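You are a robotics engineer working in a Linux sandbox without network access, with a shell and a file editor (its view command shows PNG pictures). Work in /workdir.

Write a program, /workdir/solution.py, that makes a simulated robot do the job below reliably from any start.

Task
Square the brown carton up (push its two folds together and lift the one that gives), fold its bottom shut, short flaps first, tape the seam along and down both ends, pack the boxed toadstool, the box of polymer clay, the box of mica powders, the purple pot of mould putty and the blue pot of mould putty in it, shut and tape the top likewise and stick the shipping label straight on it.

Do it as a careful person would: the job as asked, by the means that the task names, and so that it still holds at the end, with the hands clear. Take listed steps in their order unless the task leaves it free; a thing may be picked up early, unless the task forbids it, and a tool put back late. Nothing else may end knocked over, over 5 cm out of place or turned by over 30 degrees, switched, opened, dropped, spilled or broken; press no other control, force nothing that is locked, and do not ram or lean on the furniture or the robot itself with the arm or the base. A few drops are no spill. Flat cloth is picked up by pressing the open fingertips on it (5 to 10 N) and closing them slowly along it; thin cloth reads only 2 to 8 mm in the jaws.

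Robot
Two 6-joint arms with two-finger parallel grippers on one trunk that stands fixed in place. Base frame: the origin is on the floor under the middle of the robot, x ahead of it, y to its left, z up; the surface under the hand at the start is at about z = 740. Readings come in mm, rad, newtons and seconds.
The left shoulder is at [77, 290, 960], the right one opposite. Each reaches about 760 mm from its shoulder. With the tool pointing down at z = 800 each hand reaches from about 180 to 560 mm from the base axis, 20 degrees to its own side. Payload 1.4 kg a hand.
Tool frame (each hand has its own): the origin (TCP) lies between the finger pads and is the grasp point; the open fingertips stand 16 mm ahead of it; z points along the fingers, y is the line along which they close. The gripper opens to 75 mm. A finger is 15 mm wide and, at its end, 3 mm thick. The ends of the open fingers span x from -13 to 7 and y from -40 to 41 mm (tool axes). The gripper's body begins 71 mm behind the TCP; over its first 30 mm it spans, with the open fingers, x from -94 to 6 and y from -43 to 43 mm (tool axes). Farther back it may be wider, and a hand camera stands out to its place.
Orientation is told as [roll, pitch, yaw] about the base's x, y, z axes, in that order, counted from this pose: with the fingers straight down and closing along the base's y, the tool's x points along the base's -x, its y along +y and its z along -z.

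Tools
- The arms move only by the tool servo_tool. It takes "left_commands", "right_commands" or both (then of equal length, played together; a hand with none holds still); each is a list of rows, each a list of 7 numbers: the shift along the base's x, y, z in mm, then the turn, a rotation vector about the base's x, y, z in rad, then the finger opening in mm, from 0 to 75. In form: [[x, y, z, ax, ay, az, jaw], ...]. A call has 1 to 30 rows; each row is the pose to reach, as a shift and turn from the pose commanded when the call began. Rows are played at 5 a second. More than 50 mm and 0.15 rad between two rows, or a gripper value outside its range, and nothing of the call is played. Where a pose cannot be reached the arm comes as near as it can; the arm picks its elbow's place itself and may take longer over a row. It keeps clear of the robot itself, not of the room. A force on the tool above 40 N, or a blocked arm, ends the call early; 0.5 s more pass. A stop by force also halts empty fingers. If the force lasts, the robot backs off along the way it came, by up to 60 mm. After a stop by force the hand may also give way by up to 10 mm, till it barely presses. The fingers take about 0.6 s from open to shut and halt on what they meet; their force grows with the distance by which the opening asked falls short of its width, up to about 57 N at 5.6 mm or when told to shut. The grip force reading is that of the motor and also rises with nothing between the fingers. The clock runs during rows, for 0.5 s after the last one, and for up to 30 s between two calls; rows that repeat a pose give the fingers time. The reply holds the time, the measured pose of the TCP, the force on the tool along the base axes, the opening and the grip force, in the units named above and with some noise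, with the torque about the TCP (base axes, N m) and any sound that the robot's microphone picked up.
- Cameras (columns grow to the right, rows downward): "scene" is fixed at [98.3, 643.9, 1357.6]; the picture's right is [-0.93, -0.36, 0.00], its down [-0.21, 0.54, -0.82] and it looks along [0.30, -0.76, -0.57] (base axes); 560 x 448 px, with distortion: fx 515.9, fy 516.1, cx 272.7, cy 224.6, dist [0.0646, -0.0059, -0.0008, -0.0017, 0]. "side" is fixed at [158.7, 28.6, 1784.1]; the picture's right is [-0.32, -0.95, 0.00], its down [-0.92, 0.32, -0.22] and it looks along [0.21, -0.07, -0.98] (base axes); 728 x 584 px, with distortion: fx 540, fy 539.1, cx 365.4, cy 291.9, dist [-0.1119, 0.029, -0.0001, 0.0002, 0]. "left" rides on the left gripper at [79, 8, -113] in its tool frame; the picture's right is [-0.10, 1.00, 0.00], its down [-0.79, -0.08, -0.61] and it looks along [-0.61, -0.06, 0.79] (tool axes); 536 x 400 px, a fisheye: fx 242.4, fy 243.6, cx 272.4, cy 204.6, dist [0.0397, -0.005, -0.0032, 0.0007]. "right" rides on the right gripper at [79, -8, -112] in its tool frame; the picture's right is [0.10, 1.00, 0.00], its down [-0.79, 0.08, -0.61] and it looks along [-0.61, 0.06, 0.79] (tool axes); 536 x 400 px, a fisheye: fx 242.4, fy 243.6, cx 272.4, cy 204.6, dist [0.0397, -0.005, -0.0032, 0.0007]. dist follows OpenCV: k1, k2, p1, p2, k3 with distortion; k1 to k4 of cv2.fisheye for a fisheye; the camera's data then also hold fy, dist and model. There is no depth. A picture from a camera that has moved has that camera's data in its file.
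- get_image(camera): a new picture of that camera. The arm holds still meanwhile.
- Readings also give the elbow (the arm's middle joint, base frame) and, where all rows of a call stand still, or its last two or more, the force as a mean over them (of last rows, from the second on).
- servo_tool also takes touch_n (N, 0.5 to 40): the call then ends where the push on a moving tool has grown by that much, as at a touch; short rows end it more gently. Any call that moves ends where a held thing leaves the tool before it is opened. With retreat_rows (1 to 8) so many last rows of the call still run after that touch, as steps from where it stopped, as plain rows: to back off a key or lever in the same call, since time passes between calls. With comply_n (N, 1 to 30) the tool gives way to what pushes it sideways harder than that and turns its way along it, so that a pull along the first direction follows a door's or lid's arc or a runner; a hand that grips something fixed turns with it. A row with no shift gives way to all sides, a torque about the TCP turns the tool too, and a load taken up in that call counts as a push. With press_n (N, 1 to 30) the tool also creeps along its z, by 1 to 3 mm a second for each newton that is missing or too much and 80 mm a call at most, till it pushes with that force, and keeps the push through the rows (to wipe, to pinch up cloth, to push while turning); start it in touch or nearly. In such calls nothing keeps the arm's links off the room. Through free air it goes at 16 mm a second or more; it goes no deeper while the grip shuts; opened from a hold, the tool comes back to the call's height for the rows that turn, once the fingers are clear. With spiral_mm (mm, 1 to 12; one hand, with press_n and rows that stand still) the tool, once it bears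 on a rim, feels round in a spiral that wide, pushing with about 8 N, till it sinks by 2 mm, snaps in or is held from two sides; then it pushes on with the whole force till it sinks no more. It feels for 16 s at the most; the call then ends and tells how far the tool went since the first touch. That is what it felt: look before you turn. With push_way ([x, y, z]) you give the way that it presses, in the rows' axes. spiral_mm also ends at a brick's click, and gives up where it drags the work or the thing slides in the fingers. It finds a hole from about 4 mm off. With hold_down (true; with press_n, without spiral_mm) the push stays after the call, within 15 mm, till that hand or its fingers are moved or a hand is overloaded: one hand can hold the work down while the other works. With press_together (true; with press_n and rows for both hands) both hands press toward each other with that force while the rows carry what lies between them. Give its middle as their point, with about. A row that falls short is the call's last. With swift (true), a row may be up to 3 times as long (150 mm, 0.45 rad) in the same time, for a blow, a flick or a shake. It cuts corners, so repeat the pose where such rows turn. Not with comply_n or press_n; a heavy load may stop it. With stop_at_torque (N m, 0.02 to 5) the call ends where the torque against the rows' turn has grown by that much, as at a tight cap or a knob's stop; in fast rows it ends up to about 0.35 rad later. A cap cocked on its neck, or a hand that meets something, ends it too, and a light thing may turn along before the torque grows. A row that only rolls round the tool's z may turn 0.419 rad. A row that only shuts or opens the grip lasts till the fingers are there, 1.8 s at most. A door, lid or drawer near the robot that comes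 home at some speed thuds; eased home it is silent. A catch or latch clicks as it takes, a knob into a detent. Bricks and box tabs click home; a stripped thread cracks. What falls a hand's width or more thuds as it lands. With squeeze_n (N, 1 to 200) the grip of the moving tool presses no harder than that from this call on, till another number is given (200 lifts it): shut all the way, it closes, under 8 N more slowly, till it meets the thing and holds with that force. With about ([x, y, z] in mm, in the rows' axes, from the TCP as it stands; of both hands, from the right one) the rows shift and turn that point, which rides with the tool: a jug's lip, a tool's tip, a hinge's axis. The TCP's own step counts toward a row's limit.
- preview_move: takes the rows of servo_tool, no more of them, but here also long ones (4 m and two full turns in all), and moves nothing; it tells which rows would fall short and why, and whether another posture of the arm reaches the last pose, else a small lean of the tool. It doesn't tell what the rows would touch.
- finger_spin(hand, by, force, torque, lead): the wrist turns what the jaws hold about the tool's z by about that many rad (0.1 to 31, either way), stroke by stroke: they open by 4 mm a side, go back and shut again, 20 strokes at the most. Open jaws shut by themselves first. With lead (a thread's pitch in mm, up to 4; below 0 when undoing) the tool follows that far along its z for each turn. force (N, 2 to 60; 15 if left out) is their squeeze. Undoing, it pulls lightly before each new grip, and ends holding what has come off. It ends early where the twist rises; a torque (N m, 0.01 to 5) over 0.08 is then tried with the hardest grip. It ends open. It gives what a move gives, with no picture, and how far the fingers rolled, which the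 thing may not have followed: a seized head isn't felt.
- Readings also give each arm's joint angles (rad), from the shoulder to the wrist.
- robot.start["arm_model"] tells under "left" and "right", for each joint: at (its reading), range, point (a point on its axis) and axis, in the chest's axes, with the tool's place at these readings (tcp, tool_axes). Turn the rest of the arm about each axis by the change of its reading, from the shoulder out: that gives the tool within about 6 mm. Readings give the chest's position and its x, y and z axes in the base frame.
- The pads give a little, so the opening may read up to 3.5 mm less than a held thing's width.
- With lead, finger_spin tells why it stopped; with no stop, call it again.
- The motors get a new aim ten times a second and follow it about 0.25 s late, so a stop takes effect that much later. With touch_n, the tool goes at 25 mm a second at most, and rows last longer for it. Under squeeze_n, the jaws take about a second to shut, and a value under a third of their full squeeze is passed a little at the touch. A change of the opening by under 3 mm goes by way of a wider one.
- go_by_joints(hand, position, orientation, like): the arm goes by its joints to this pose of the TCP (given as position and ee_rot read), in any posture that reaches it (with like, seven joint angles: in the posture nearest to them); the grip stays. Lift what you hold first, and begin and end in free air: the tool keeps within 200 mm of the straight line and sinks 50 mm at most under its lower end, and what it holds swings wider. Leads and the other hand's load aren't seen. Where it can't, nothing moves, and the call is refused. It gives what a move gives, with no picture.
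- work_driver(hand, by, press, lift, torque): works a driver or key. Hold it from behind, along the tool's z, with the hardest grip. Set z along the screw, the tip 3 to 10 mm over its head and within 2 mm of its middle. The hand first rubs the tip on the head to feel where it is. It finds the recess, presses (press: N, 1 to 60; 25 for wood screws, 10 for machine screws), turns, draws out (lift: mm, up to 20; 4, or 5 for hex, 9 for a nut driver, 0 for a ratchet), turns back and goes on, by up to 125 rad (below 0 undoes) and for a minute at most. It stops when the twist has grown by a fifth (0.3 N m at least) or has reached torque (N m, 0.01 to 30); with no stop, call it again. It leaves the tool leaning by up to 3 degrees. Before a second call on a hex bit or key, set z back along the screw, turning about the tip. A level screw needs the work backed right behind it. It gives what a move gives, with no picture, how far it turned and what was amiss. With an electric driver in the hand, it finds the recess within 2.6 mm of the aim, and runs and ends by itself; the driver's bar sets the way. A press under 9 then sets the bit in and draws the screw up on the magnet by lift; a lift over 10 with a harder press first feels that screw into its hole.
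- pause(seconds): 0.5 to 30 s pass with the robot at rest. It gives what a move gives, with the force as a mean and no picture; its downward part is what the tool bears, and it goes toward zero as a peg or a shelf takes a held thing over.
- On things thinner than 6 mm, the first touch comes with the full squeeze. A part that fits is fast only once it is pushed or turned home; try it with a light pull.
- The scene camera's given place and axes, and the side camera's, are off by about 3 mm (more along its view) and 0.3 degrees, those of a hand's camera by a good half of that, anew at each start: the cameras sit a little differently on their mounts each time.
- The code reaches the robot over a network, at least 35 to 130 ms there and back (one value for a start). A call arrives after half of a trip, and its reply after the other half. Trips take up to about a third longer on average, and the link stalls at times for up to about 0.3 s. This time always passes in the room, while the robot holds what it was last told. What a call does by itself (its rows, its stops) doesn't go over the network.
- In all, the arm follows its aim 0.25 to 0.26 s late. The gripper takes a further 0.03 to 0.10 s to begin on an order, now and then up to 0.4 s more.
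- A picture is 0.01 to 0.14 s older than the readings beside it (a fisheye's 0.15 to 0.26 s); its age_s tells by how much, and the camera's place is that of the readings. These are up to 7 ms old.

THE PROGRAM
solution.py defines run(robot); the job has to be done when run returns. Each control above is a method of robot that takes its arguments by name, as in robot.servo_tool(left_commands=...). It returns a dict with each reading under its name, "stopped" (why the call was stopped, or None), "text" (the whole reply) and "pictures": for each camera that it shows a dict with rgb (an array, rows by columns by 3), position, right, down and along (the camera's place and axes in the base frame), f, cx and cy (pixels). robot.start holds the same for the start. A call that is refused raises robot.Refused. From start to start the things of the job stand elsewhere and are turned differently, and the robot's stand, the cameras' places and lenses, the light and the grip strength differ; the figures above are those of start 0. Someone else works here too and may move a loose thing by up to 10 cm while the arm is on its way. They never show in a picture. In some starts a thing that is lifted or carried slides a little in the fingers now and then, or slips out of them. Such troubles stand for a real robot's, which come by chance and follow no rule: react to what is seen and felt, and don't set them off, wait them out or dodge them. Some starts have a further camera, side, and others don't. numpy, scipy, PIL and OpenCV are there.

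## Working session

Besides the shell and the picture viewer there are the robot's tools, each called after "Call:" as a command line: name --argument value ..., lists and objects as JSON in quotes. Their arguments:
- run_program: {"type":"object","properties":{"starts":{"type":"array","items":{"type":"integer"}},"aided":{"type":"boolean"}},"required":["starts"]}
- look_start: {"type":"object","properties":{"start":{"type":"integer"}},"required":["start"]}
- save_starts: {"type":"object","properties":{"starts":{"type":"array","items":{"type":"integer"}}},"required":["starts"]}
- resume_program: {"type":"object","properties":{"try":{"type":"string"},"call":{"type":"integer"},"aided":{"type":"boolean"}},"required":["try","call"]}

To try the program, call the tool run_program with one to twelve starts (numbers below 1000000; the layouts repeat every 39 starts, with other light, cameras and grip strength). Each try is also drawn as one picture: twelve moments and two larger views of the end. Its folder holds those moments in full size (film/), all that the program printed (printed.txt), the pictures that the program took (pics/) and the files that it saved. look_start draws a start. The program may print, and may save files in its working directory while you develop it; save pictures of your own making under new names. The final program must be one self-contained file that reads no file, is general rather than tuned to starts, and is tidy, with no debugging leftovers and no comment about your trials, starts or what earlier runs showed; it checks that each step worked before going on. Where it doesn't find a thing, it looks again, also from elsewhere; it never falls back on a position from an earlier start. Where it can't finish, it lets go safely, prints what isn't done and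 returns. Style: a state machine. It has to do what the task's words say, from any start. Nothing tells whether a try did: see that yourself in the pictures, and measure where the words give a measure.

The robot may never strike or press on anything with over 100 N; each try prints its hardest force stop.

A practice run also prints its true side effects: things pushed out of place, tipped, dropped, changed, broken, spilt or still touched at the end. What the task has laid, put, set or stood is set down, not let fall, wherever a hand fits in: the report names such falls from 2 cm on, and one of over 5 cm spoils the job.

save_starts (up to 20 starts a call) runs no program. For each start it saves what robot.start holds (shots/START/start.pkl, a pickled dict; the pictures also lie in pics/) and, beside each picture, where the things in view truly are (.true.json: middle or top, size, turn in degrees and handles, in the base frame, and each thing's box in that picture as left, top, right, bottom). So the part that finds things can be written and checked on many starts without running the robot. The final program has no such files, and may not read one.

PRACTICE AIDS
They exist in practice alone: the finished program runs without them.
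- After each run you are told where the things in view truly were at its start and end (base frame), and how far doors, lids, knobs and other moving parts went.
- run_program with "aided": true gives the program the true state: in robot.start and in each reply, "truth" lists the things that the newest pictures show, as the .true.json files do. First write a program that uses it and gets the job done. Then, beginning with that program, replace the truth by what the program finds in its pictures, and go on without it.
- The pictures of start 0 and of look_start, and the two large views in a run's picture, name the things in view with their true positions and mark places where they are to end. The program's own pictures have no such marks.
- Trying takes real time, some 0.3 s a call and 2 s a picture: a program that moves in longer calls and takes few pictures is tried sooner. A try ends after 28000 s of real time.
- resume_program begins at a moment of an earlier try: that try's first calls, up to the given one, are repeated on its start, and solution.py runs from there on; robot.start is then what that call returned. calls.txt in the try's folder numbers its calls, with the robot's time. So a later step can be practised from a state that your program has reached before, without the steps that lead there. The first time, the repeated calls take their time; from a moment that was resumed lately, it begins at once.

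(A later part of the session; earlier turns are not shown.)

Call:
run_program --starts '[32,33,34,35,36,37,38,54,56,45,46,68]' --aided false

```text
start 32: the program ran to its end; ended at 1495 s after 866 calls; force stops 0; side effects: none; picture: runs/088_start32/film.png
truly, at the start (base frame, mm): brown carton middle [460.0, -44.0, 742.0], turned -62.0 degrees; boxed toadstool middle [444.0, 135.0, 761.0], turned -10.0 degrees; brown carton inside top [421.0, -65.0, 818.0], turned -62.0 degrees; box of polymer clay middle [330.0, 246.0, 757.0], turned -143.0 degrees; box of mica powders middle [634.0, 107.0, 756.0], turned 92.0 degrees; pot of mould putty middle [542.0, 268.0, 761.0], turned 67.0 degrees; pot of mould putty middle [319.0, 143.0, 761.0], turned 94.0 degrees; shipping label middle [688.0, -298.0, 815.0], turned -51.0 degrees; brown carton left bottom flap middle [371.0, -57.0, 748.0], turned to 0.0 degrees (shut 90.0, open 0.0); brown carton front bottom flap middle [382.0, -85.0, 742.0], turned to 0.0 degrees (shut 90.0, open 0.0); brown carton back bottom flap middle [452.0, -218.0, 751.0], turned to 0.0 degrees (shut 90.0, open 0.0); brown carton left wall middle [446.0, -17.0, 748.0], turned to 2.0 degrees (shut 90.0, open 0.0); brown carton back wall middle [530.0, -177.0, 751.0], turned to 178.0 degrees (shut 90.0, open 0.0); brown carton left top flap middle [521.0, 22.0, 748.0], turned to 0.0 degrees (shut 90.0, open 0.0); brown carton front top flap middle [539.0, -3.0, 742.0], turned to 0.0 degrees (shut 90.0, open 0.0); red tape gun middle [425.0, -398.0, 769.0], turned 10.0 degrees
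truly, at the end (base frame, mm): brown carton middle [491.0, -57.0, 792.0], turned -46.0 degrees; shipping label middle [463.0, -90.0, 845.0], turned 45.0 degrees; brown carton right top flap middle [484.0, -161.0, 839.0], turned to 89.9 degrees (shut 90.0, open 0.0); brown carton right wall middle [511.0, -188.0, 792.0], turned to 88.5 degrees (shut 90.0, open 0.0); brown carton left top flap middle [390.0, -62.0, 839.0], turned to 89.9 degrees (shut 90.0, open 0.0); brown carton front top flap middle [464.0, -83.0, 843.0], turned to 90.2 degrees (shut 90.0, open 0.0); brown carton back top flap middle [411.0, -140.0, 843.0], turned to 89.9 degrees (shut 90.0, open 0.0); red tape gun middle [425.0, -399.0, 769.0], turned 9.0 degrees; brown carton back wall middle [383.0, -166.0, 792.0], turned to 91.5 degrees (shut 90.0, open 0.0); brown carton left wall middle [363.0, -35.0, 792.0], turned to 88.5 degrees (shut 90.0, open 0.0); label feeder middle [708.0, -282.0, 777.0], turned -51.0 degrees; leaflet middle [779.0, 88.0, 873.0], turned -88.0 degrees
truly, parts that move: brown carton left bottom flap turns from 90 (shut) to 0 (open) degrees: 0 at the start, 0 to 154.8 on the way, 89.7 at the end; brown carton front bottom flap turns from 90 (shut) to 0 (open) degrees: 0 at the start, -4.5 to 90.3 on the way, 90 at the end; brown carton back bottom flap turns from 90 (shut) to 0 (open) degrees: 0 at the start, -21.7 to 90.3 on the way, 90 at the end; brown carton left wall turns from 90 (shut) to 0 (open) degrees: 2 at the start, 2 to 135 on the way, 88.5 at the end; brown carton back wall turns from 90 (shut) to 0 (open) degrees: 178 at the start, 45 to 178 on the way, 91.5 at the end; brown carton left top flap turns from 90 (shut) to 0 (open) degrees: 0 at the start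, -16.2 to 130 on the way, 89.9 at the end; brown carton front top flap turns from 90 (shut) to 0 (open) degrees: 0 at the start, -16.7 to 90.3 on the way, 90.2 at the end; brown carton back top flap turns from 90 (shut) to 0 (open) degrees: 0 at the start, -10 to 90.3 on the way, 89.9 at the end

start 33: the program ran to its end; ended at 1768 s after 988 calls; force stops 0; side effects: none; picture: runs/088_start33/film.png
truly, at the start (base frame, mm): brown carton middle [339.0, -84.0, 742.0], turned -87.0 degrees; boxed toadstool middle [521.0, 202.0, 761.0], turned -177.0 degrees; brown carton inside top [294.0, -86.0, 818.0], turned -87.0 degrees; box of polymer clay middle [518.0, 92.0, 757.0], turned 33.0 degrees; box of mica powders middle [399.0, 116.0, 756.0], turned -131.0 degrees; pot of mould putty middle [261.0, 119.0, 761.0], turned 108.0 degrees; pot of mould putty middle [298.0, 228.0, 761.0], turned 175.0 degrees; shipping label middle [607.0, -277.0, 815.0], turned -96.0 degrees; brown carton left wall middle [337.0, -54.0, 748.0], turned to 2.0 degrees (shut 90.0, open 0.0); brown carton left bottom flap middle [252.0, -58.0, 748.0], turned to 0.0 degrees (shut 90.0, open 0.0); brown carton front bottom flap middle [250.0, -88.0, 742.0], turned to 0.0 degrees (shut 90.0, open 0.0); brown carton left top flap middle [422.0, -50.0, 748.0], turned to 0.0 degrees (shut 90.0, open 0.0); brown carton front top flap middle [427.0, -80.0, 742.0], turned to 0.0 degrees (shut 90.0, open 0.0); brown carton back wall middle [345.0, -234.0, 751.0], turned to 178.0 degrees (shut 90.0, open 0.0); brown carton back bottom flap middle [257.0, -238.0, 751.0], turned to 0.0 degrees (shut 90.0, open 0.0); brown carton back top flap middle [434.0, -230.0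, 751.0], turned to 0.0 degrees (shut 90.0, open 0.0)
truly, at the end (base frame, mm): brown carton middle [491.0, -60.0, 792.0], turned -48.0 degrees; shipping label middle [459.0, -94.0, 845.0], turned -139.0 degrees; brown carton right top flap middle [480.0, -165.0, 839.0], turned to 89.7 degrees (shut 90.0, open 0.0); brown carton left top flap middle [391.0, -61.0, 839.0], turned to 89.7 degrees (shut 90.0, open 0.0); brown carton front top flap middle [462.0, -85.0, 843.0], turned to 90.0 degrees (shut 90.0, open 0.0); brown carton back top flap middle [408.0, -140.0, 843.0], turned to 89.8 degrees (shut 90.0, open 0.0); brown carton right wall middle [506.0, -193.0, 792.0], turned to 87.9 degrees (shut 90.0, open 0.0); brown carton left wall middle [364.0, -33.0, 792.0], turned to 87.9 degrees (shut 90.0, open 0.0); brown carton back wall middle [380.0, -166.0, 792.0], turned to 92.1 degrees (shut 90.0, open 0.0); red tape gun middle [388.0, -423.0, 769.0], turned -12.0 degrees; label feeder middle [633.0, -279.0, 777.0], turned -96.0 degrees; leaflet middle [746.0, 61.0, 873.0], turned -92.0 degrees
truly, parts that move: brown carton left wall turns from 90 (shut) to 0 (open) degrees: 2 at the start, 2 to 135 on the way, 87.9 at the end; brown carton left bottom flap turns from 90 (shut) to 0 (open) degrees: 0 at the start, 0 to 150.7 on the way, 89.7 at the end; brown carton front bottom flap turns from 90 (shut) to 0 (open) degrees: 0 at the start, -2.3 to 90.3 on the way, 90 at the end; brown carton left top flap turns from 90 (shut) to 0 (open) degrees: 0 at the start, -17 to 130.1 on the way, 89.7 at the end; brown carton front top flap turns from 90 (shut) to 0 (open) degrees: 0 at the start, -17.2 to 90.3 on the way, 90 at the end; brown carton back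 wall turns from 90 (shut) to 0 (open) degrees: 178 at the start, 45 to 178 on the way, 92.1 at the end; brown carton back bottom flap turns from 90 (shut) to 0 (open) degrees: 0 at the start, -20.7 to 90.3 on the way, 90 at the end; brown carton back top flap turns from 90 (shut) to 0 (open) degrees: 0 at the start, -4.4 to 90.3 on the way, 89.8 at the end

start 34: the program ran to its end; ended at 409 s after 240 calls; force stops 0; side effects: none; picture: runs/088_start34/film.png
truly, at the start (base frame, mm): brown carton middle [355.0, -15.0, 742.0], turned -90.0 degrees; boxed toadstool middle [393.0, 170.0, 761.0], turned 73.0 degrees; brown carton inside top [310.0, -15.0, 818.0], turned -90.0 degrees; box of polymer clay middle [205.0, 271.0, 757.0], turned 159.0 degrees; box of mica powders middle [360.0, 256.0, 756.0], turned -159.0 degrees; pot of mould putty middle [267.0, 145.0, 761.0], turned -128.0 degrees; pot of mould putty middle [461.0, 301.0, 761.0], turned -155.0 degrees; shipping label middle [525.0, -335.0, 815.0], turned -90.0 degrees; brown carton back wall middle [355.0, -165.0, 751.0], turned to 178.0 degrees (shut 90.0, open 0.0); brown carton back bottom flap middle [266.0, -165.0, 751.0], turned to 0.0 degrees (shut 90.0, open 0.0); brown carton front bottom flap middle [266.0, -15.0, 742.0], turned to 0.0 degrees (shut 90.0, open 0.0); brown carton left wall middle [355.0, 15.0, 748.0], turned to 2.0 degrees (shut 90.0, open 0.0); brown carton left bottom flap middle [270.0, 15.0, 748.0], turned to 0.0 degrees (shut 90.0, open 0.0); brown carton back top flap middle [444.0, -165.0, 751.0], turned to 0.0 degrees (shut 90.0, open 0.0); brown carton front top flap middle [444.0, -15.0, 742.0], turned to 0.0 degrees (shut 90.0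, open 0.0); brown carton left top flap middle [440.0, 15.0, 748.0], turned to 0.0 degrees (shut 90.0, open 0.0)
truly, at the end (base frame, mm): brown carton middle [355.0, -15.0, 742.0], turned -90.0 degrees; boxed toadstool middle [393.0, 170.0, 761.0], turned 73.0 degrees; brown carton inside top [310.0, -15.0, 818.0], turned -90.0 degrees; box of polymer clay middle [205.0, 271.0, 757.0], turned 159.0 degrees; box of mica powders middle [360.0, 256.0, 756.0], turned -159.0 degrees; pot of mould putty middle [267.0, 145.0, 761.0], turned -128.0 degrees; pot of mould putty middle [461.0, 301.0, 761.0], turned -155.0 degrees; shipping label middle [525.0, -335.0, 815.0], turned -90.0 degrees; red tape gun middle [319.0, -428.0, 769.0], turned 6.0 degrees; label feeder middle [551.0, -335.0, 777.0], turned -90.0 degrees; brown carton right bottom flap middle [270.0, -195.0, 744.0], turned to -0.0 degrees (shut 90.0, open 0.0); brown carton right wall middle [355.0, -195.0, 744.0], turned to 2.0 degrees (shut 90.0, open 0.0); short wall middle [445.0, -725.0, 785.0], turned -90.0 degrees; brown carton back bottom flap middle [266.0, -165.0, 751.0], turned to 0.0 degrees (shut 90.0, open 0.0); brown carton back wall middle [355.0, -165.0, 751.0], turned to 178.0 degrees (shut 90.0, open 0.0); short wall middle [487.0, -725.0, 785.0], turned -90.0 degrees
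truly, parts that move: brown carton back wall turns from 90 (shut) to 0 (open) degrees: 178 at the start, 178 to 178 on the way, 178 at the end; brown carton back bottom flap turns from 90 (shut) to 0 (open) degrees: 0 at the start, 0 to 0 on the way, 0 at the end; brown carton front bottom flap turns from 90 (shut) to 0 (open) degrees: 0 at the start, 0 to 0 on the way, 0 at the end; brown carton left wall turns from 90 (shut) to 0 (open) degrees: 2 at the start, 2 to 2 on the way, 2 at the end; brown carton left bottom flap turns from 90 (shut) to 0 (open) degrees: 0 at the start, 0 to 0 on the way, 0 at the end; brown carton back top flap turns from 90 (shut) to 0 (open) degrees: 0 at the start, 0 to 0 on the way, 0 at the end; brown carton front top flap turns from 90 (shut) to 0 (open) degrees: 0 at the start, 0 to 0 on the way, 0 at the end; brown carton left top flap turns from 90 (shut) to 0 (open) degrees: 0 at the start, 0 to 0 on the way, 0 at the end

start 35: the program ran to its end; ended at 1911 s after 1117 calls; force stops 1, the hardest at 40 N; side effects: none; picture: runs/088_start35/film.png
truly, at the start (base frame, mm): brown carton middle [405.0, -65.0, 742.0], turned -90.0 degrees; boxed toadstool middle [414.0, 155.0, 761.0], turned -103.0 degrees; brown carton inside top [360.0, -65.0, 818.0], turned -90.0 degrees; box of polymer clay middle [492.0, 203.0, 757.0], turned 85.0 degrees; box of mica powders middle [570.0, 126.0, 756.0], turned 69.0 degrees; pot of mould putty middle [245.0, 98.0, 761.0], turned 159.0 degrees; pot of mould putty middle [336.0, 212.0, 761.0], turned -94.0 degrees; shipping label middle [575.0, -385.0, 815.0], turned -90.0 degrees; red tape gun middle [369.0, -478.0, 769.0], turned 6.0 degrees; brown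 carton back bottom flap middle [316.0, -215.0, 751.0], turned to 0.0 degrees (shut 90.0, open 0.0); brown carton back wall middle [405.0, -215.0, 751.0], turned to 178.0 degrees (shut 90.0, open 0.0); brown carton back top flap middle [494.0, -215.0, 751.0], turned to 0.0 degrees (shut 90.0, open 0.0); label feeder middle [601.0, -385.0, 777.0], turned -90.0 degrees
truly, at the end (base frame, mm): brown carton middle [491.0, -65.0, 792.0], turned -48.0 degrees; shipping label middle [463.0, -98.0, 845.0], turned 42.0 degrees; brown carton right top flap middle [479.0, -169.0, 839.0], turned to 89.8 degrees (shut 90.0, open 0.0); brown carton left top flap middle [389.0, -66.0, 839.0], turned to 89.8 degrees (shut 90.0, open 0.0); brown carton front top flap middle [462.0, -91.0, 843.0], turned to 90.1 degrees (shut 90.0, open 0.0); brown carton back top flap middle [406.0, -144.0, 843.0], turned to 89.9 degrees (shut 90.0, open 0.0); brown carton right wall middle [505.0, -197.0, 792.0], turned to 89.1 degrees (shut 90.0, open 0.0); brown carton left wall middle [363.0, -37.0, 792.0], turned to 89.1 degrees (shut 90.0, open 0.0); brown carton back wall middle [377.0, -169.0, 792.0], turned to 90.9 degrees (shut 90.0, open 0.0); label feeder middle [598.0, -384.0, 777.0], turned -90.0 degrees; red tape gun middle [371.0, -479.0, 769.0], turned 6.0 degrees; leaflet middle [724.0, 20.0, 873.0], turned -90.0 degrees
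truly, parts that move: brown carton back bottom flap turns from 90 (shut) to 0 (open) degrees: 0 at the start, -20.2 to 90.3 on the way, 90 at the end; brown carton back wall turns from 90 (shut) to 0 (open) degrees: 178 at the start, 45 to 178 on the way, 90.9 at the end; brown carton back top flap turns from 90 (shut) to 0 (open) degrees: 0 at the start, -4.2 to 90.3 on the way, 89.9 at the end; brown carton left bottom flap turns from 90 (shut) to 0 (open) degrees: 0 at the start, 0 to 156 on the way, 89.7 at the end; brown carton left wall turns from 90 (shut) to 0 (open) degrees: 2 at the start, 2 to 135 on the way, 89.1 at the end; brown carton front bottom flap turns from 90 (shut) to 0 (open) degrees: 0 at the start, -4 to 90.3 on the way, 90 at the end; brown carton left top flap turns from 90 (shut) to 0 (open) degrees: 0 at the start, -17.5 to 130 on the way, 89.8 at the end; brown carton right bottom flap turns from 90 (shut) to 0 (open) degrees: -0 at the start, -1.7 to 133.4 on the way, 89.7 at the end

start 36: the program ran to its end; ended at 395 s after 239 calls; force stops 0; side effects: none; picture: runs/088_start36/film.png
truly, at the start (base frame, mm): brown carton middle [373.0, -182.0, 742.0], turned -87.0 degrees; boxed toadstool middle [483.0, 1.0, 761.0], turned -3.0 degrees; brown carton inside top [329.0, -185.0, 818.0], turned -87.0 degrees; box of polymer clay middle [534.0, 100.0, 757.0], turned -160.0 degrees; box of mica powders middle [612.0, -55.0, 756.0], turned 131.0 degrees; pot of mould putty middle [321.0, 14.0, 761.0], turned -24.0 degrees; pot of mould putty middle [399.0, 102.0, 761.0], turned 14.0 degrees; shipping label middle [693.0, -413.0, 815.0], turned -124.0 degrees; brown carton back wall middle [381.0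, -332.0, 751.0], turned to 178.0 degrees (shut 90.0, open 0.0); brown carton back bottom flap middle [292.0, -337.0, 751.0], turned to 0.0 degrees (shut 90.0, open 0.0); brown carton right wall middle [382.0, -362.0, 744.0], turned to 2.0 degrees (shut 90.0, open 0.0); brown carton right bottom flap middle [297.0, -366.0, 744.0], turned to -0.0 degrees (shut 90.0, open 0.0); brown carton front bottom flap middle [285.0, -187.0, 742.0], turned to 0.0 degrees (shut 90.0, open 0.0); brown carton back top flap middle [469.0, -328.0, 751.0], turned to 0.0 degrees (shut 90.0, open 0.0); brown carton left wall middle [372.0, -152.0, 748.0], turned to 2.0 degrees (shut 90.0, open 0.0); brown carton left bottom flap middle [287.0, -157.0, 748.0], turned to 0.0 degrees (shut 90.0, open 0.0)
truly, at the end (base frame, mm): brown carton middle [373.0, -182.0, 742.0], turned -87.0 degrees; boxed toadstool middle [483.0, 1.0, 761.0], turned -3.0 degrees; brown carton inside top [329.0, -185.0, 818.0], turned -87.0 degrees; box of polymer clay middle [534.0, 100.0, 757.0], turned -160.0 degrees; box of mica powders middle [612.0, -55.0, 756.0], turned 131.0 degrees; pot of mould putty middle [321.0, 14.0, 761.0], turned -24.0 degrees; pot of mould putty middle [399.0, 102.0, 761.0], turned 14.0 degrees; shipping label middle [693.0, -413.0, 815.0], turned -124.0 degrees; brown carton right bottom flap middle [297.0, -366.0, 744.0], turned to -0.0 degrees (shut 90.0, open 0.0); red tape gun middle [398.0, -526.0, 769.0], turned 4.0 degrees; brown carton back bottom flap middle [292.0, -337.0, 751.0], turned to 0.0 degrees (shut 90.0, open 0.0); brown carton right wall middle [382.0, -362.0, 744.0], turned to 2.0 degrees (shut 90.0, open 0.0); brown carton back wall middle [381.0, -332.0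, 751.0], turned to 178.0 degrees (shut 90.0, open 0.0); brown carton right top flap middle [467.0, -358.0, 744.0], turned to -0.0 degrees (shut 90.0, open 0.0); brown carton back top flap middle [469.0, -328.0, 751.0], turned to 0.0 degrees (shut 90.0, open 0.0); brown carton front bottom flap middle [285.0, -187.0, 742.0], turned to 0.0 degrees (shut 90.0, open 0.0)
truly, parts that move: brown carton back wall turns from 90 (shut) to 0 (open) degrees: 178 at the start, 178 to 178 on the way, 178 at the end; brown carton back bottom flap turns from 90 (shut) to 0 (open) degrees: 0 at the start, 0 to 0 on the way, 0 at the end; brown carton right wall turns from 90 (shut) to 0 (open) degrees: 2 at the start, 2 to 2 on the way, 2 at the end; brown carton right bottom flap turns from 90 (shut) to 0 (open) degrees: -0 at the start, -0 to -0 on the way, -0 at the end; brown carton front bottom flap turns from 90 (shut) to 0 (open) degrees: 0 at the start, 0 to 0 on the way, 0 at the end; brown carton back top flap turns from 90 (shut) to 0 (open) degrees: 0 at the start, 0 to 0 on the way, 0 at the end; brown carton left wall turns from 90 (shut) to 0 (open) degrees: 2 at the start, 2 to 2 on the way, 2 at the end; brown carton left bottom flap turns from 90 (shut) to 0 (open) degrees: 0 at the start, 0 to 0 on the way, 0 at the end

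start 37: the program ran to its end; ended at 1648 s after 964 calls; force stops 0; side effects: none; picture: runs/088_start37/film.png
truly, at the start (base frame, mm): brown carton middle [388.0, -24.0, 742.0], turned -107.0 degrees; boxed toadstool middle [393.0, 159.0, 761.0], turned 10.0 degrees; brown carton inside top [346.0, -11.0, 818.0], turned -107.0 degrees; box of polymer clay middle [522.0, 190.0, 757.0], turned -19.0 degrees; box of mica powders middle [357.0, 257.0, 756.0], turned 104.0 degrees; pot of mould putty middle [459.0, 280.0, 761.0], turned -147.0 degrees; pot of mould putty middle [268.0, 270.0, 761.0], turned 69.0 degrees; shipping label middle [681.0, -325.0, 815.0], turned -66.0 degrees; brown carton back bottom flap middle [258.0, -140.0, 751.0], turned to 0.0 degrees (shut 90.0, open 0.0); brown carton front bottom flap middle [303.0, 3.0, 742.0], turned to 0.0 degrees (shut 90.0, open 0.0); brown carton left bottom flap middle [316.0, 30.0, 748.0], turned to 0.0 degrees (shut 90.0, open 0.0); brown carton back wall middle [343.0, -167.0, 751.0], turned to 178.0 degrees (shut 90.0, open 0.0); brown carton left wall middle [397.0, 5.0, 748.0], turned to 2.0 degrees (shut 90.0, open 0.0); brown carton back top flap middle [428.0, -194.0, 751.0], turned to 0.0 degrees (shut 90.0, open 0.0); brown carton front top flap middle [473.0, -51.0, 742.0], turned to 0.0 degrees (shut 90.0, open 0.0); brown carton left top flap middle [478.0, -21.0, 748.0], turned to 0.0 degrees (shut 90.0, open 0.0)
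truly, at the end (base frame, mm): brown carton middle [477.0, -45.0, 792.0], turned -49.0 degrees; shipping label middle [445.0, -77.0, 845.0], turned 41.0 degrees; brown carton right top flap middle [464.0, -149.0, 839.0], turned to 89.9 degrees (shut 90.0, open 0.0); brown carton left top flap middle [376.0, -44.0, 839.0], turned to 89.9 degrees (shut 90.0, open 0.0); brown carton back top flap middle [392.0, -123.0, 843.0], turned to 89.9 degrees (shut 90.0, open 0.0); brown carton front top flap middle [448.0, -70.0, 843.0], turned to 90.2 degrees (shut 90.0, open 0.0); brown carton right wall middle [489.0, -178.0, 792.0], turned to 88.1 degrees (shut 90.0, open 0.0); brown carton left wall middle [351.0, -15.0, 792.0], turned to 88.1 degrees (shut 90.0, open 0.0); brown carton back wall middle [363.0, -148.0, 792.0], turned to 91.9 degrees (shut 90.0, open 0.0); leaflet middle [737.0, 63.0, 873.0], turned -84.0 degrees; red tape gun middle [436.0, -434.0, 769.0], turned 12.0 degrees; label feeder middle [704.0, -315.0, 777.0], turned -66.0 degrees
truly, parts that move: brown carton back bottom flap turns from 90 (shut) to 0 (open) degrees: 0 at the start, -19.3 to 90.3 on the way, 90 at the end; brown carton front bottom flap turns from 90 (shut) to 0 (open) degrees: 0 at the start, -0.6 to 90.3 on the way, 90 at the end; brown carton left bottom flap turns from 90 (shut) to 0 (open) degrees: 0 at the start, 0 to 146.3 on the way, 89.7 at the end; brown carton back wall turns from 90 (shut) to 0 (open) degrees: 178 at the start, 45 to 178 on the way, 91.9 at the end; brown carton left wall turns from 90 (shut) to 0 (open) degrees: 2 at the start, 2 to 135 on the way, 88.1 at the end; brown carton back top flap turns from 90 (shut) to 0 (open) degrees: 0 at the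 start, -8.2 to 90.3 on the way, 89.9 at the end; brown carton front top flap turns from 90 (shut) to 0 (open) degrees: 0 at the start, -20.3 to 90.3 on the way, 90.2 at the end; brown carton left top flap turns from 90 (shut) to 0 (open) degrees: 0 at the start, -15.3 to 130 on the way, 89.9 at the end

start 38: the program ran to its end; ended at 1681 s after 944 calls; force stops 0; side effects: none; picture: runs/088_start38/film.png
truly, at the start (base frame, mm): brown carton middle [526.0, -71.0, 742.0], turned -95.0 degrees; boxed toadstool middle [508.0, 116.0, 761.0], turned 151.0 degrees; brown carton inside top [481.0, -67.0, 818.0], turned -95.0 degrees; box of polymer clay middle [475.0, 208.0, 757.0], turned 16.0 degrees; box of mica powders middle [635.0, 101.0, 756.0], turned -147.0 degrees; pot of mould putty middle [391.0, 101.0, 761.0], turned -74.0 degrees; pot of mould putty middle [376.0, 202.0, 761.0], turned 2.0 degrees; shipping label middle [693.0, -297.0, 815.0], turned -75.0 degrees; brown carton back bottom flap middle [425.0, -213.0, 751.0], turned to 0.0 degrees (shut 90.0, open 0.0); brown carton front bottom flap middle [437.0, -63.0, 742.0], turned to 0.0 degrees (shut 90.0, open 0.0); brown carton back wall middle [513.0, -220.0, 751.0], turned to 178.0 degrees (shut 90.0, open 0.0); brown carton left bottom flap middle [443.0, -34.0, 748.0], turned to 0.0 degrees (shut 90.0, open 0.0); brown carton left wall middle [528.0, -41.0, 748.0], turned to 2.0 degrees (shut 90.0, open 0.0); red tape gun middle [465.0, -400.0, 769.0], turned 3.0 degrees; brown carton back top flap middle [602.0, -227.0, 751.0], turned to 0.0 degrees (shut 90.0, open 0.0); brown carton front top flap middle [614.0, -78.0, 742.0], turned to 0.0 degrees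 (shut 90.0, open 0.0)
truly, at the end (base frame, mm): brown carton middle [518.0, -21.0, 792.0], turned -42.0 degrees; shipping label middle [489.0, -52.0, 845.0], turned -130.0 degrees; brown carton right top flap middle [519.0, -127.0, 839.0], turned to 89.9 degrees (shut 90.0, open 0.0); brown carton back top flap middle [445.0, -111.0, 843.0], turned to 89.9 degrees (shut 90.0, open 0.0); brown carton front top flap middle [492.0, -50.0, 843.0], turned to 90.2 degrees (shut 90.0, open 0.0); brown carton left top flap middle [418.0, -34.0, 839.0], turned to 89.9 degrees (shut 90.0, open 0.0); brown carton right wall middle [548.0, -152.0, 792.0], turned to 88.1 degrees (shut 90.0, open 0.0); brown carton back wall middle [419.0, -139.0, 792.0], turned to 91.9 degrees (shut 90.0, open 0.0); brown carton left wall middle [389.0, -9.0, 792.0], turned to 88.1 degrees (shut 90.0, open 0.0); red tape gun middle [465.0, -401.0, 769.0], turned 3.0 degrees; leaflet middle [818.0, 33.0, 873.0], turned -90.0 degrees; label feeder middle [718.0, -290.0, 777.0], turned -75.0 degrees
truly, parts that move: brown carton back bottom flap turns from 90 (shut) to 0 (open) degrees: 0 at the start, -16.9 to 90.3 on the way, 90 at the end; brown carton front bottom flap turns from 90 (shut) to 0 (open) degrees: 0 at the start, -0.9 to 90.3 on the way, 90 at the end; brown carton back wall turns from 90 (shut) to 0 (open) degrees: 178 at the start, 45 to 178 on the way, 91.9 at the end; brown carton left bottom flap turns from 90 (shut) to 0 (open) degrees: 0 at the start, 0 to 154.2 on the way, 89.7 at the end; brown carton left wall turns from 90 (shut) to 0 (open) degrees: 2 at the start, 2 to 135 on the way, 88.1 at the end; brown carton back top flap turns from 90 (shut) to 0 (open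) degrees: 0 at the start, -8.4 to 90.3 on the way, 89.9 at the end; brown carton front top flap turns from 90 (shut) to 0 (open) degrees: 0 at the start, -10.3 to 90.3 on the way, 90.2 at the end; brown carton right bottom flap turns from 90 (shut) to 0 (open) degrees: -0 at the start, -0 to 147.1 on the way, 89.7 at the end

start 54: the program ran to its end; ended at 1685 s after 986 calls; force stops 0; side effects: none; picture: runs/088_start54/film.png
truly, at the start (base frame, mm): brown carton middle [475.0, -181.0, 742.0], turned -71.0 degrees; boxed toadstool middle [504.0, -7.0, 761.0], turned 82.0 degrees; brown carton inside top [432.0, -196.0, 818.0], turned -71.0 degrees; box of polymer clay middle [463.0, 128.0, 757.0], turned -101.0 degrees; box of mica powders middle [607.0, 71.0, 756.0], turned 46.0 degrees; pot of mould putty middle [398.0, -1.0, 761.0], turned 172.0 degrees; pot of mould putty middle [384.0, 81.0, 761.0], turned 177.0 degrees; shipping label middle [703.0, -505.0, 815.0], turned -114.0 degrees; brown carton left bottom flap middle [385.0, -180.0, 748.0], turned to 0.0 degrees (shut 90.0, open 0.0); brown carton front bottom flap middle [390.0, -210.0, 742.0], turned to 0.0 degrees (shut 90.0, open 0.0); brown carton left wall middle [465.0, -153.0, 748.0], turned to 2.0 degrees (shut 90.0, open 0.0); brown carton back bottom flap middle [439.0, -352.0, 751.0], turned to 0.0 degrees (shut 90.0, open 0.0); brown carton back wall middle [523.0, -323.0, 751.0], turned to 178.0 degrees (shut 90.0, open 0.0); brown carton left top flap middle [545.0, -126.0, 748.0], turned to 0.0 degrees (shut 90.0, open 0.0); brown carton front top flap middle [559.0, -153.0, 742.0], turned to 0.0 degrees (shut 90.0, open 0.0); brown carton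 back top flap middle [607.0, -295.0, 751.0], turned to 0.0 degrees (shut 90.0, open 0.0)
truly, at the end (base frame, mm): brown carton middle [539.0, -159.0, 792.0], turned -51.0 degrees; shipping label middle [504.0, -188.0, 845.0], turned -141.0 degrees; brown carton right top flap middle [523.0, -263.0, 839.0], turned to 89.9 degrees (shut 90.0, open 0.0); brown carton back top flap middle [452.0, -235.0, 843.0], turned to 89.9 degrees (shut 90.0, open 0.0); brown carton front top flap middle [509.0, -183.0, 843.0], turned to 90.2 degrees (shut 90.0, open 0.0); brown carton left top flap middle [438.0, -155.0, 839.0], turned to 89.9 degrees (shut 90.0, open 0.0); brown carton right wall middle [548.0, -292.0, 792.0], turned to 88.2 degrees (shut 90.0, open 0.0); brown carton back wall middle [422.0, -259.0, 792.0], turned to 91.8 degrees (shut 90.0, open 0.0); brown carton left wall middle [413.0, -126.0, 792.0], turned to 88.2 degrees (shut 90.0, open 0.0); red tape gun middle [466.0, -514.0, 769.0], turned 10.0 degrees; leaflet middle [810.0, -120.0, 873.0], turned -101.0 degrees; label feeder middle [727.0, -515.0, 777.0], turned -114.0 degrees
truly, parts that move: brown carton left bottom flap turns from 90 (shut) to 0 (open) degrees: 0 at the start, 0 to 147.2 on the way, 89.7 at the end; brown carton front bottom flap turns from 90 (shut) to 0 (open) degrees: 0 at the start, -6.3 to 90.3 on the way, 90 at the end; brown carton left wall turns from 90 (shut) to 0 (open) degrees: 2 at the start, 2 to 135 on the way, 88.2 at the end; brown carton back bottom flap turns from 90 (shut) to 0 (open) degrees: 0 at the start, -21.2 to 90.3 on the way, 90 at the end; brown carton back wall turns from 90 (shut) to 0 (open) degrees: 178 at the start, 45 to 178 on the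 way, 91.8 at the end; brown carton left top flap turns from 90 (shut) to 0 (open) degrees: 0 at the start, -15.1 to 130 on the way, 89.9 at the end; brown carton front top flap turns from 90 (shut) to 0 (open) degrees: 0 at the start, -21 to 90.3 on the way, 90.2 at the end; brown carton back top flap turns from 90 (shut) to 0 (open) degrees: 0 at the start, -7.8 to 90.3 on the way, 89.9 at the end

start 56: the program ran to its end; ended at 1416 s after 804 calls; force stops 0; side effects: none; picture: runs/088_start56/film.png
truly, at the start (base frame, mm): brown carton middle [384.0, -173.0, 742.0], turned -87.0 degrees; boxed toadstool middle [444.0, -9.0, 761.0], turned 9.0 degrees; brown carton inside top [340.0, -176.0, 818.0], turned -87.0 degrees; box of polymer clay middle [433.0, 74.0, 757.0], turned 176.0 degrees; box of mica powders middle [519.0, 118.0, 756.0], turned -94.0 degrees; pot of mould putty middle [275.0, 40.0, 761.0], turned -77.0 degrees; pot of mould putty middle [306.0, 150.0, 761.0], turned 179.0 degrees; shipping label middle [611.0, -432.0, 815.0], turned -84.0 degrees; brown carton left bottom flap middle [298.0, -148.0, 748.0], turned to 0.0 degrees (shut 90.0, open 0.0); brown carton front bottom flap middle [296.0, -178.0, 742.0], turned to 0.0 degrees (shut 90.0, open 0.0); brown carton left wall middle [383.0, -143.0, 748.0], turned to 2.0 degrees (shut 90.0, open 0.0); brown carton back bottom flap middle [303.0, -328.0, 751.0], turned to 0.0 degrees (shut 90.0, open 0.0); brown carton back wall middle [392.0, -323.0, 751.0], turned to 178.0 degrees (shut 90.0, open 0.0); brown carton left top flap middle [468.0, -139.0, 748.0], turned to 0.0 degrees (shut 90.0, open 0.0); brown carton front top flap middle [473.0,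 -169.0, 742.0], turned to 0.0 degrees (shut 90.0, open 0.0); brown carton back top flap middle [481.0, -318.0, 751.0], turned to 0.0 degrees (shut 90.0, open 0.0)
truly, at the end (base frame, mm): brown carton middle [416.0, -171.0, 792.0], turned -63.0 degrees; shipping label middle [380.0, -194.0, 845.0], turned 27.0 degrees; brown carton right top flap middle [380.0, -270.0, 839.0], turned to 89.9 degrees (shut 90.0, open 0.0); brown carton back top flap middle [316.0, -228.0, 843.0], turned to 89.9 degrees (shut 90.0, open 0.0); brown carton right wall middle [398.0, -303.0, 792.0], turned to 88.2 degrees (shut 90.0, open 0.0); brown carton front top flap middle [382.0, -189.0, 843.0], turned to 90.2 degrees (shut 90.0, open 0.0); brown carton left top flap middle [318.0, -147.0, 839.0], turned to 89.9 degrees (shut 90.0, open 0.0); brown carton left wall middle [300.0, -114.0, 792.0], turned to 88.2 degrees (shut 90.0, open 0.0); brown carton back wall middle [282.0, -246.0, 792.0], turned to 91.8 degrees (shut 90.0, open 0.0); red tape gun middle [386.0, -494.0, 769.0], turned 8.0 degrees; label feeder middle [637.0, -429.0, 777.0], turned -84.0 degrees; leaflet middle [670.0, -135.0, 873.0], turned -88.0 degrees
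truly, parts that move: brown carton left bottom flap turns from 90 (shut) to 0 (open) degrees: 0 at the start, 0 to 152.1 on the way, 89.7 at the end; brown carton front bottom flap turns from 90 (shut) to 0 (open) degrees: 0 at the start, -3.3 to 90.3 on the way, 90 at the end; brown carton left wall turns from 90 (shut) to 0 (open) degrees: 2 at the start, 2 to 135 on the way, 88.2 at the end; brown carton back bottom flap turns from 90 (shut) to 0 (open) degrees: 0 at the start, -21.6 to 90.3 on the way, 90 at the end; brown carton back wall turns from 90 (shut) to 0 (open) degrees: 178 at the start, 45 to 178 on the way, 91.8 at the end; brown carton left top flap turns from 90 (shut) to 0 (open) degrees: 0 at the start, -14.6 to 130 on the way, 89.9 at the end; brown carton front top flap turns from 90 (shut) to 0 (open) degrees: 0 at the start, -8.7 to 90.3 on the way, 90.2 at the end; brown carton back top flap turns from 90 (shut) to 0 (open) degrees: 0 at the start, -6.4 to 90.3 on the way, 89.9 at the end

start 45: the program ran to its end; ended at 1628 s after 948 calls; force stops 0; side effects: none; picture: runs/088_start45/film.png
truly, at the start (base frame, mm): brown carton middle [353.0, -194.0, 742.0], turned -80.0 degrees; boxed toadstool middle [392.0, 20.0, 761.0], turned 4.0 degrees; brown carton inside top [309.0, -202.0, 818.0], turned -80.0 degrees; box of polymer clay middle [399.0, 141.0, 757.0], turned 68.0 degrees; box of mica powders middle [488.0, -4.0, 756.0], turned 62.0 degrees; pot of mould putty middle [269.0, 30.0, 761.0], turned -147.0 degrees; pot of mould putty middle [270.0, 128.0, 761.0], turned 116.0 degrees; shipping label middle [707.0, -439.0, 815.0], turned -128.0 degrees; brown carton back wall middle [379.0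, -342.0, 751.0], turned to 178.0 degrees (shut 90.0, open 0.0); brown carton back bottom flap middle [292.0, -358.0, 751.0], turned to 0.0 degrees (shut 90.0, open 0.0); brown carton back top flap middle [467.0, -326.0, 751.0], turned to 0.0 degrees (shut 90.0, open 0.0); brown carton left wall middle [347.0, -165.0, 748.0], turned to 2.0 degrees (shut 90.0, open 0.0); brown carton front bottom flap middle [265.0, -210.0, 742.0], turned to 0.0 degrees (shut 90.0, open 0.0); brown carton front top flap middle [440.0, -179.0, 742.0], turned to 0.0 degrees (shut 90.0, open 0.0); brown carton left bottom flap middle [264.0, -180.0, 748.0], turned to 0.0 degrees (shut 90.0, open 0.0); brown carton left top flap middle [431.0, -150.0, 748.0], turned to 0.0 degrees (shut 90.0, open 0.0)
truly, at the end (base frame, mm): brown carton middle [438.0, -131.0, 792.0], turned -57.0 degrees; shipping label middle [400.0, -159.0, 845.0], turned -148.0 degrees; brown carton right top flap middle [411.0, -233.0, 839.0], turned to 89.8 degrees (shut 90.0, open 0.0); brown carton left top flap middle [338.0, -116.0, 839.0], turned to 89.8 degrees (shut 90.0, open 0.0); brown carton back top flap middle [343.0, -197.0, 843.0], turned to 90.0 degrees (shut 90.0, open 0.0); brown carton front top flap middle [405.0, -151.0, 843.0], turned to 90.1 degrees (shut 90.0, open 0.0); brown carton right wall middle [432.0, -264.0, 792.0], turned to 88.1 degrees (shut 90.0, open 0.0); brown carton left wall middle [316.0, -85.0, 792.0], turned to 88.1 degrees (shut 90.0, open 0.0); brown carton back wall middle [311.0, -218.0, 792.0], turned to 91.9 degrees (shut 90.0, open 0.0); red tape gun middle [459.0, -554.0, 769.0], turned 14.0 degrees; leaflet middle [706.0, -70.0, 873.0], turned -92.0 degrees
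truly, parts that move: brown carton back wall turns from 90 (shut) to 0 (open) degrees: 178 at the start, 45 to 178 on the way, 91.9 at the end; brown carton back bottom flap turns from 90 (shut) to 0 (open) degrees: 0 at the start, -22.3 to 90.3 on the way, 90 at the end; brown carton back top flap turns from 90 (shut) to 0 (open) degrees: 0 at the start, -1.8 to 90.3 on the way, 90 at the end; brown carton left wall turns from 90 (shut) to 0 (open) degrees: 2 at the start, 2 to 135 on the way, 88.1 at the end; brown carton front bottom flap turns from 90 (shut) to 0 (open) degrees: 0 at the start, -3.3 to 90.3 on the way, 90 at the end; brown carton front top flap turns from 90 (shut) to 0 (open) degrees: 0 at the start, -22.5 to 90.3 on the way, 90.1 at the end; brown carton left bottom flap turns from 90 (shut) to 0 (open) degrees: 0 at the start, 0 to 152.2 on the way, 89.7 at the end; brown carton left top flap turns from 90 (shut) to 0 (open) degrees: 0 at the start, -2.6 to 130.1 on the way, 89.8 at the end

start 46: the program ran to its end; ended at 1979 s after 1162 calls; force stops 0; side effects: none; picture: runs/088_start46/film.png
truly, at the start (base frame, mm): brown carton middle [355.0, -15.0, 742.0], turned -90.0 degrees; boxed toadstool middle [523.0, 25.0, 761.0], turned 72.0 degrees; brown carton inside top [310.0, -15.0, 818.0], turned -90.0 degrees; box of polymer clay middle [367.0, 269.0, 757.0], turned 67.0 degrees; box of mica powders middle [407.0, 156.0, 756.0], turned 55.0 degrees; pot of mould putty middle [260.0, 268.0, 761.0], turned 159.0 degrees; pot of mould putty middle [458.0, 263.0, 761.0], turned 165.0 degrees; shipping label middle [525.0, -335.0, 815.0], turned -90.0 degrees; brown carton back bottom flap middle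 [266.0, -165.0, 751.0], turned to 0.0 degrees (shut 90.0, open 0.0); brown carton left wall middle [355.0, 15.0, 748.0], turned to 2.0 degrees (shut 90.0, open 0.0); brown carton front bottom flap middle [266.0, -15.0, 742.0], turned to 0.0 degrees (shut 90.0, open 0.0); brown carton left bottom flap middle [270.0, 15.0, 748.0], turned to 0.0 degrees (shut 90.0, open 0.0); brown carton back wall middle [355.0, -165.0, 751.0], turned to 178.0 degrees (shut 90.0, open 0.0); brown carton left top flap middle [440.0, 15.0, 748.0], turned to 0.0 degrees (shut 90.0, open 0.0); brown carton front top flap middle [444.0, -15.0, 742.0], turned to 0.0 degrees (shut 90.0, open 0.0); brown carton back top flap middle [444.0, -165.0, 751.0], turned to 0.0 degrees (shut 90.0, open 0.0)
truly, at the end (base frame, mm): brown carton middle [479.0, -58.0, 792.0], turned -50.0 degrees; shipping label middle [449.0, -88.0, 845.0], turned 41.0 degrees; brown carton left top flap middle [378.0, -56.0, 839.0], turned to 89.8 degrees (shut 90.0, open 0.0); brown carton front top flap middle [450.0, -83.0, 843.0], turned to 90.1 degrees (shut 90.0, open 0.0); brown carton right top flap middle [465.0, -163.0, 839.0], turned to 89.8 degrees (shut 90.0, open 0.0); brown carton back top flap middle [394.0, -136.0, 843.0], turned to 89.9 degrees (shut 90.0, open 0.0); brown carton right wall middle [491.0, -191.0, 792.0], turned to 88.2 degrees (shut 90.0, open 0.0); brown carton left wall middle [352.0, -28.0, 792.0], turned to 88.2 degrees (shut 90.0, open 0.0); label feeder middle [551.0, -335.0, 777.0], turned -90.0 degrees; brown carton back wall middle [364.0, -161.0, 792.0], turned to 91.8 degrees (shut 90.0, open 0.0); leaflet middle [674.0, 70.0, 873.0], turned -90.0 degrees; red tape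 gun middle [319.0, -426.0, 769.0], turned 6.0 degrees
truly, parts that move: brown carton back bottom flap turns from 90 (shut) to 0 (open) degrees: 0 at the start, -21.7 to 90.3 on the way, 90 at the end; brown carton left wall turns from 90 (shut) to 0 (open) degrees: 2 at the start, 2 to 135 on the way, 88.2 at the end; brown carton front bottom flap turns from 90 (shut) to 0 (open) degrees: 0 at the start, -4.8 to 90.3 on the way, 90 at the end; brown carton left bottom flap turns from 90 (shut) to 0 (open) degrees: 0 at the start, 0 to 154.1 on the way, 89.7 at the end; brown carton back wall turns from 90 (shut) to 0 (open) degrees: 178 at the start, 45 to 178 on the way, 91.8 at the end; brown carton left top flap turns from 90 (shut) to 0 (open) degrees: 0 at the start, -19 to 130 on the way, 89.8 at the end; brown carton front top flap turns from 90 (shut) to 0 (open) degrees: 0 at the start, -17.5 to 90.3 on the way, 90.1 at the end; brown carton back top flap turns from 90 (shut) to 0 (open) degrees: 0 at the start, -8.6 to 90.3 on the way, 89.9 at the end

start 68: the program ran to its end; ended at 1717 s after 943 calls; force stops 0; side effects: none; picture: runs/088_start68/film.png
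truly, at the start (base frame, mm): brown carton middle [505.0, -165.0, 742.0], turned -90.0 degrees; boxed toadstool middle [475.0, 139.0, 761.0], turned -97.0 degrees; brown carton inside top [460.0, -165.0, 818.0], turned -90.0 degrees; box of polymer clay middle [381.0, 106.0, 757.0], turned -102.0 degrees; box of mica powders middle [529.0, 40.0, 756.0], turned -66.0 degrees; pot of mould putty middle [432.0, -3.0, 761.0], turned -177.0 degrees; pot of mould putty middle [597.0, 129.0, 761.0], turned -74.0 degrees; shipping label middle [675.0, -485.0, 815.0], turned -90.0 degrees; brown carton back bottom flap middle [416.0, -315.0, 751.0], turned to 0.0 degrees (shut 90.0, open 0.0); red tape gun middle [469.0, -578.0, 769.0], turned 6.0 degrees; brown carton back wall middle [505.0, -315.0, 751.0], turned to 178.0 degrees (shut 90.0, open 0.0); brown carton front bottom flap middle [416.0, -165.0, 742.0], turned to 0.0 degrees (shut 90.0, open 0.0)
truly, at the end (base frame, mm): brown carton middle [536.0, -148.0, 792.0], turned -50.0 degrees; shipping label middle [509.0, -181.0, 845.0], turned 41.0 degrees; brown carton right top flap middle [522.0, -252.0, 839.0], turned to 89.8 degrees (shut 90.0, open 0.0); brown carton back top flap middle [451.0, -226.0, 843.0], turned to 89.9 degrees (shut 90.0, open 0.0); brown carton front top flap middle [507.0, -173.0, 843.0], turned to 90.1 degrees (shut 90.0, open 0.0); brown carton left top flap middle [436.0, -146.0, 839.0], turned to 89.8 degrees (shut 90.0, open 0.0); brown carton right wall middle [548.0, -281.0, 792.0], turned to 88.2 degrees (shut 90.0, open 0.0); brown carton back wall middle [422.0, -250.0, 792.0], turned to 91.8 degrees (shut 90.0, open 0.0); brown carton left wall middle [410.0, -117.0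, 792.0], turned to 88.2 degrees (shut 90.0, open 0.0); red tape gun middle [472.0, -579.0, 769.0], turned 6.0 degrees; label feeder middle [701.0, -485.0, 777.0], turned -90.0 degrees; leaflet middle [824.0, -80.0, 873.0], turned -90.0 degrees
truly, parts that move: brown carton back bottom flap turns from 90 (shut) to 0 (open) degrees: 0 at the start, -19.9 to 90.3 on the way, 90 at the end; brown carton back wall turns from 90 (shut) to 0 (open) degrees: 178 at the start, 45 to 178 on the way, 91.8 at the end; brown carton front bottom flap turns from 90 (shut) to 0 (open) degrees: 0 at the start, -2.3 to 90.3 on the way, 90 at the end; brown carton left bottom flap turns from 90 (shut) to 0 (open) degrees: 0 at the start, 0 to 150.1 on the way, 89.7 at the end; brown carton left wall turns from 90 (shut) to 0 (open) degrees: 2 at the start, 2 to 135 on the way, 88.2 at the end; brown carton back top flap turns from 90 (shut) to 0 (open) degrees: 0 at the start, -6.5 to 90.3 on the way, 89.9 at the end; brown carton front top flap turns from 90 (shut) to 0 (open) degrees: 0 at the start, -21 to 90.3 on the way, 90.1 at the end; brown carton right bottom flap turns from 90 (shut) to 0 (open) degrees: -0 at the start, -0.5 to 143.8 on the way, 89.7 at the end
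```

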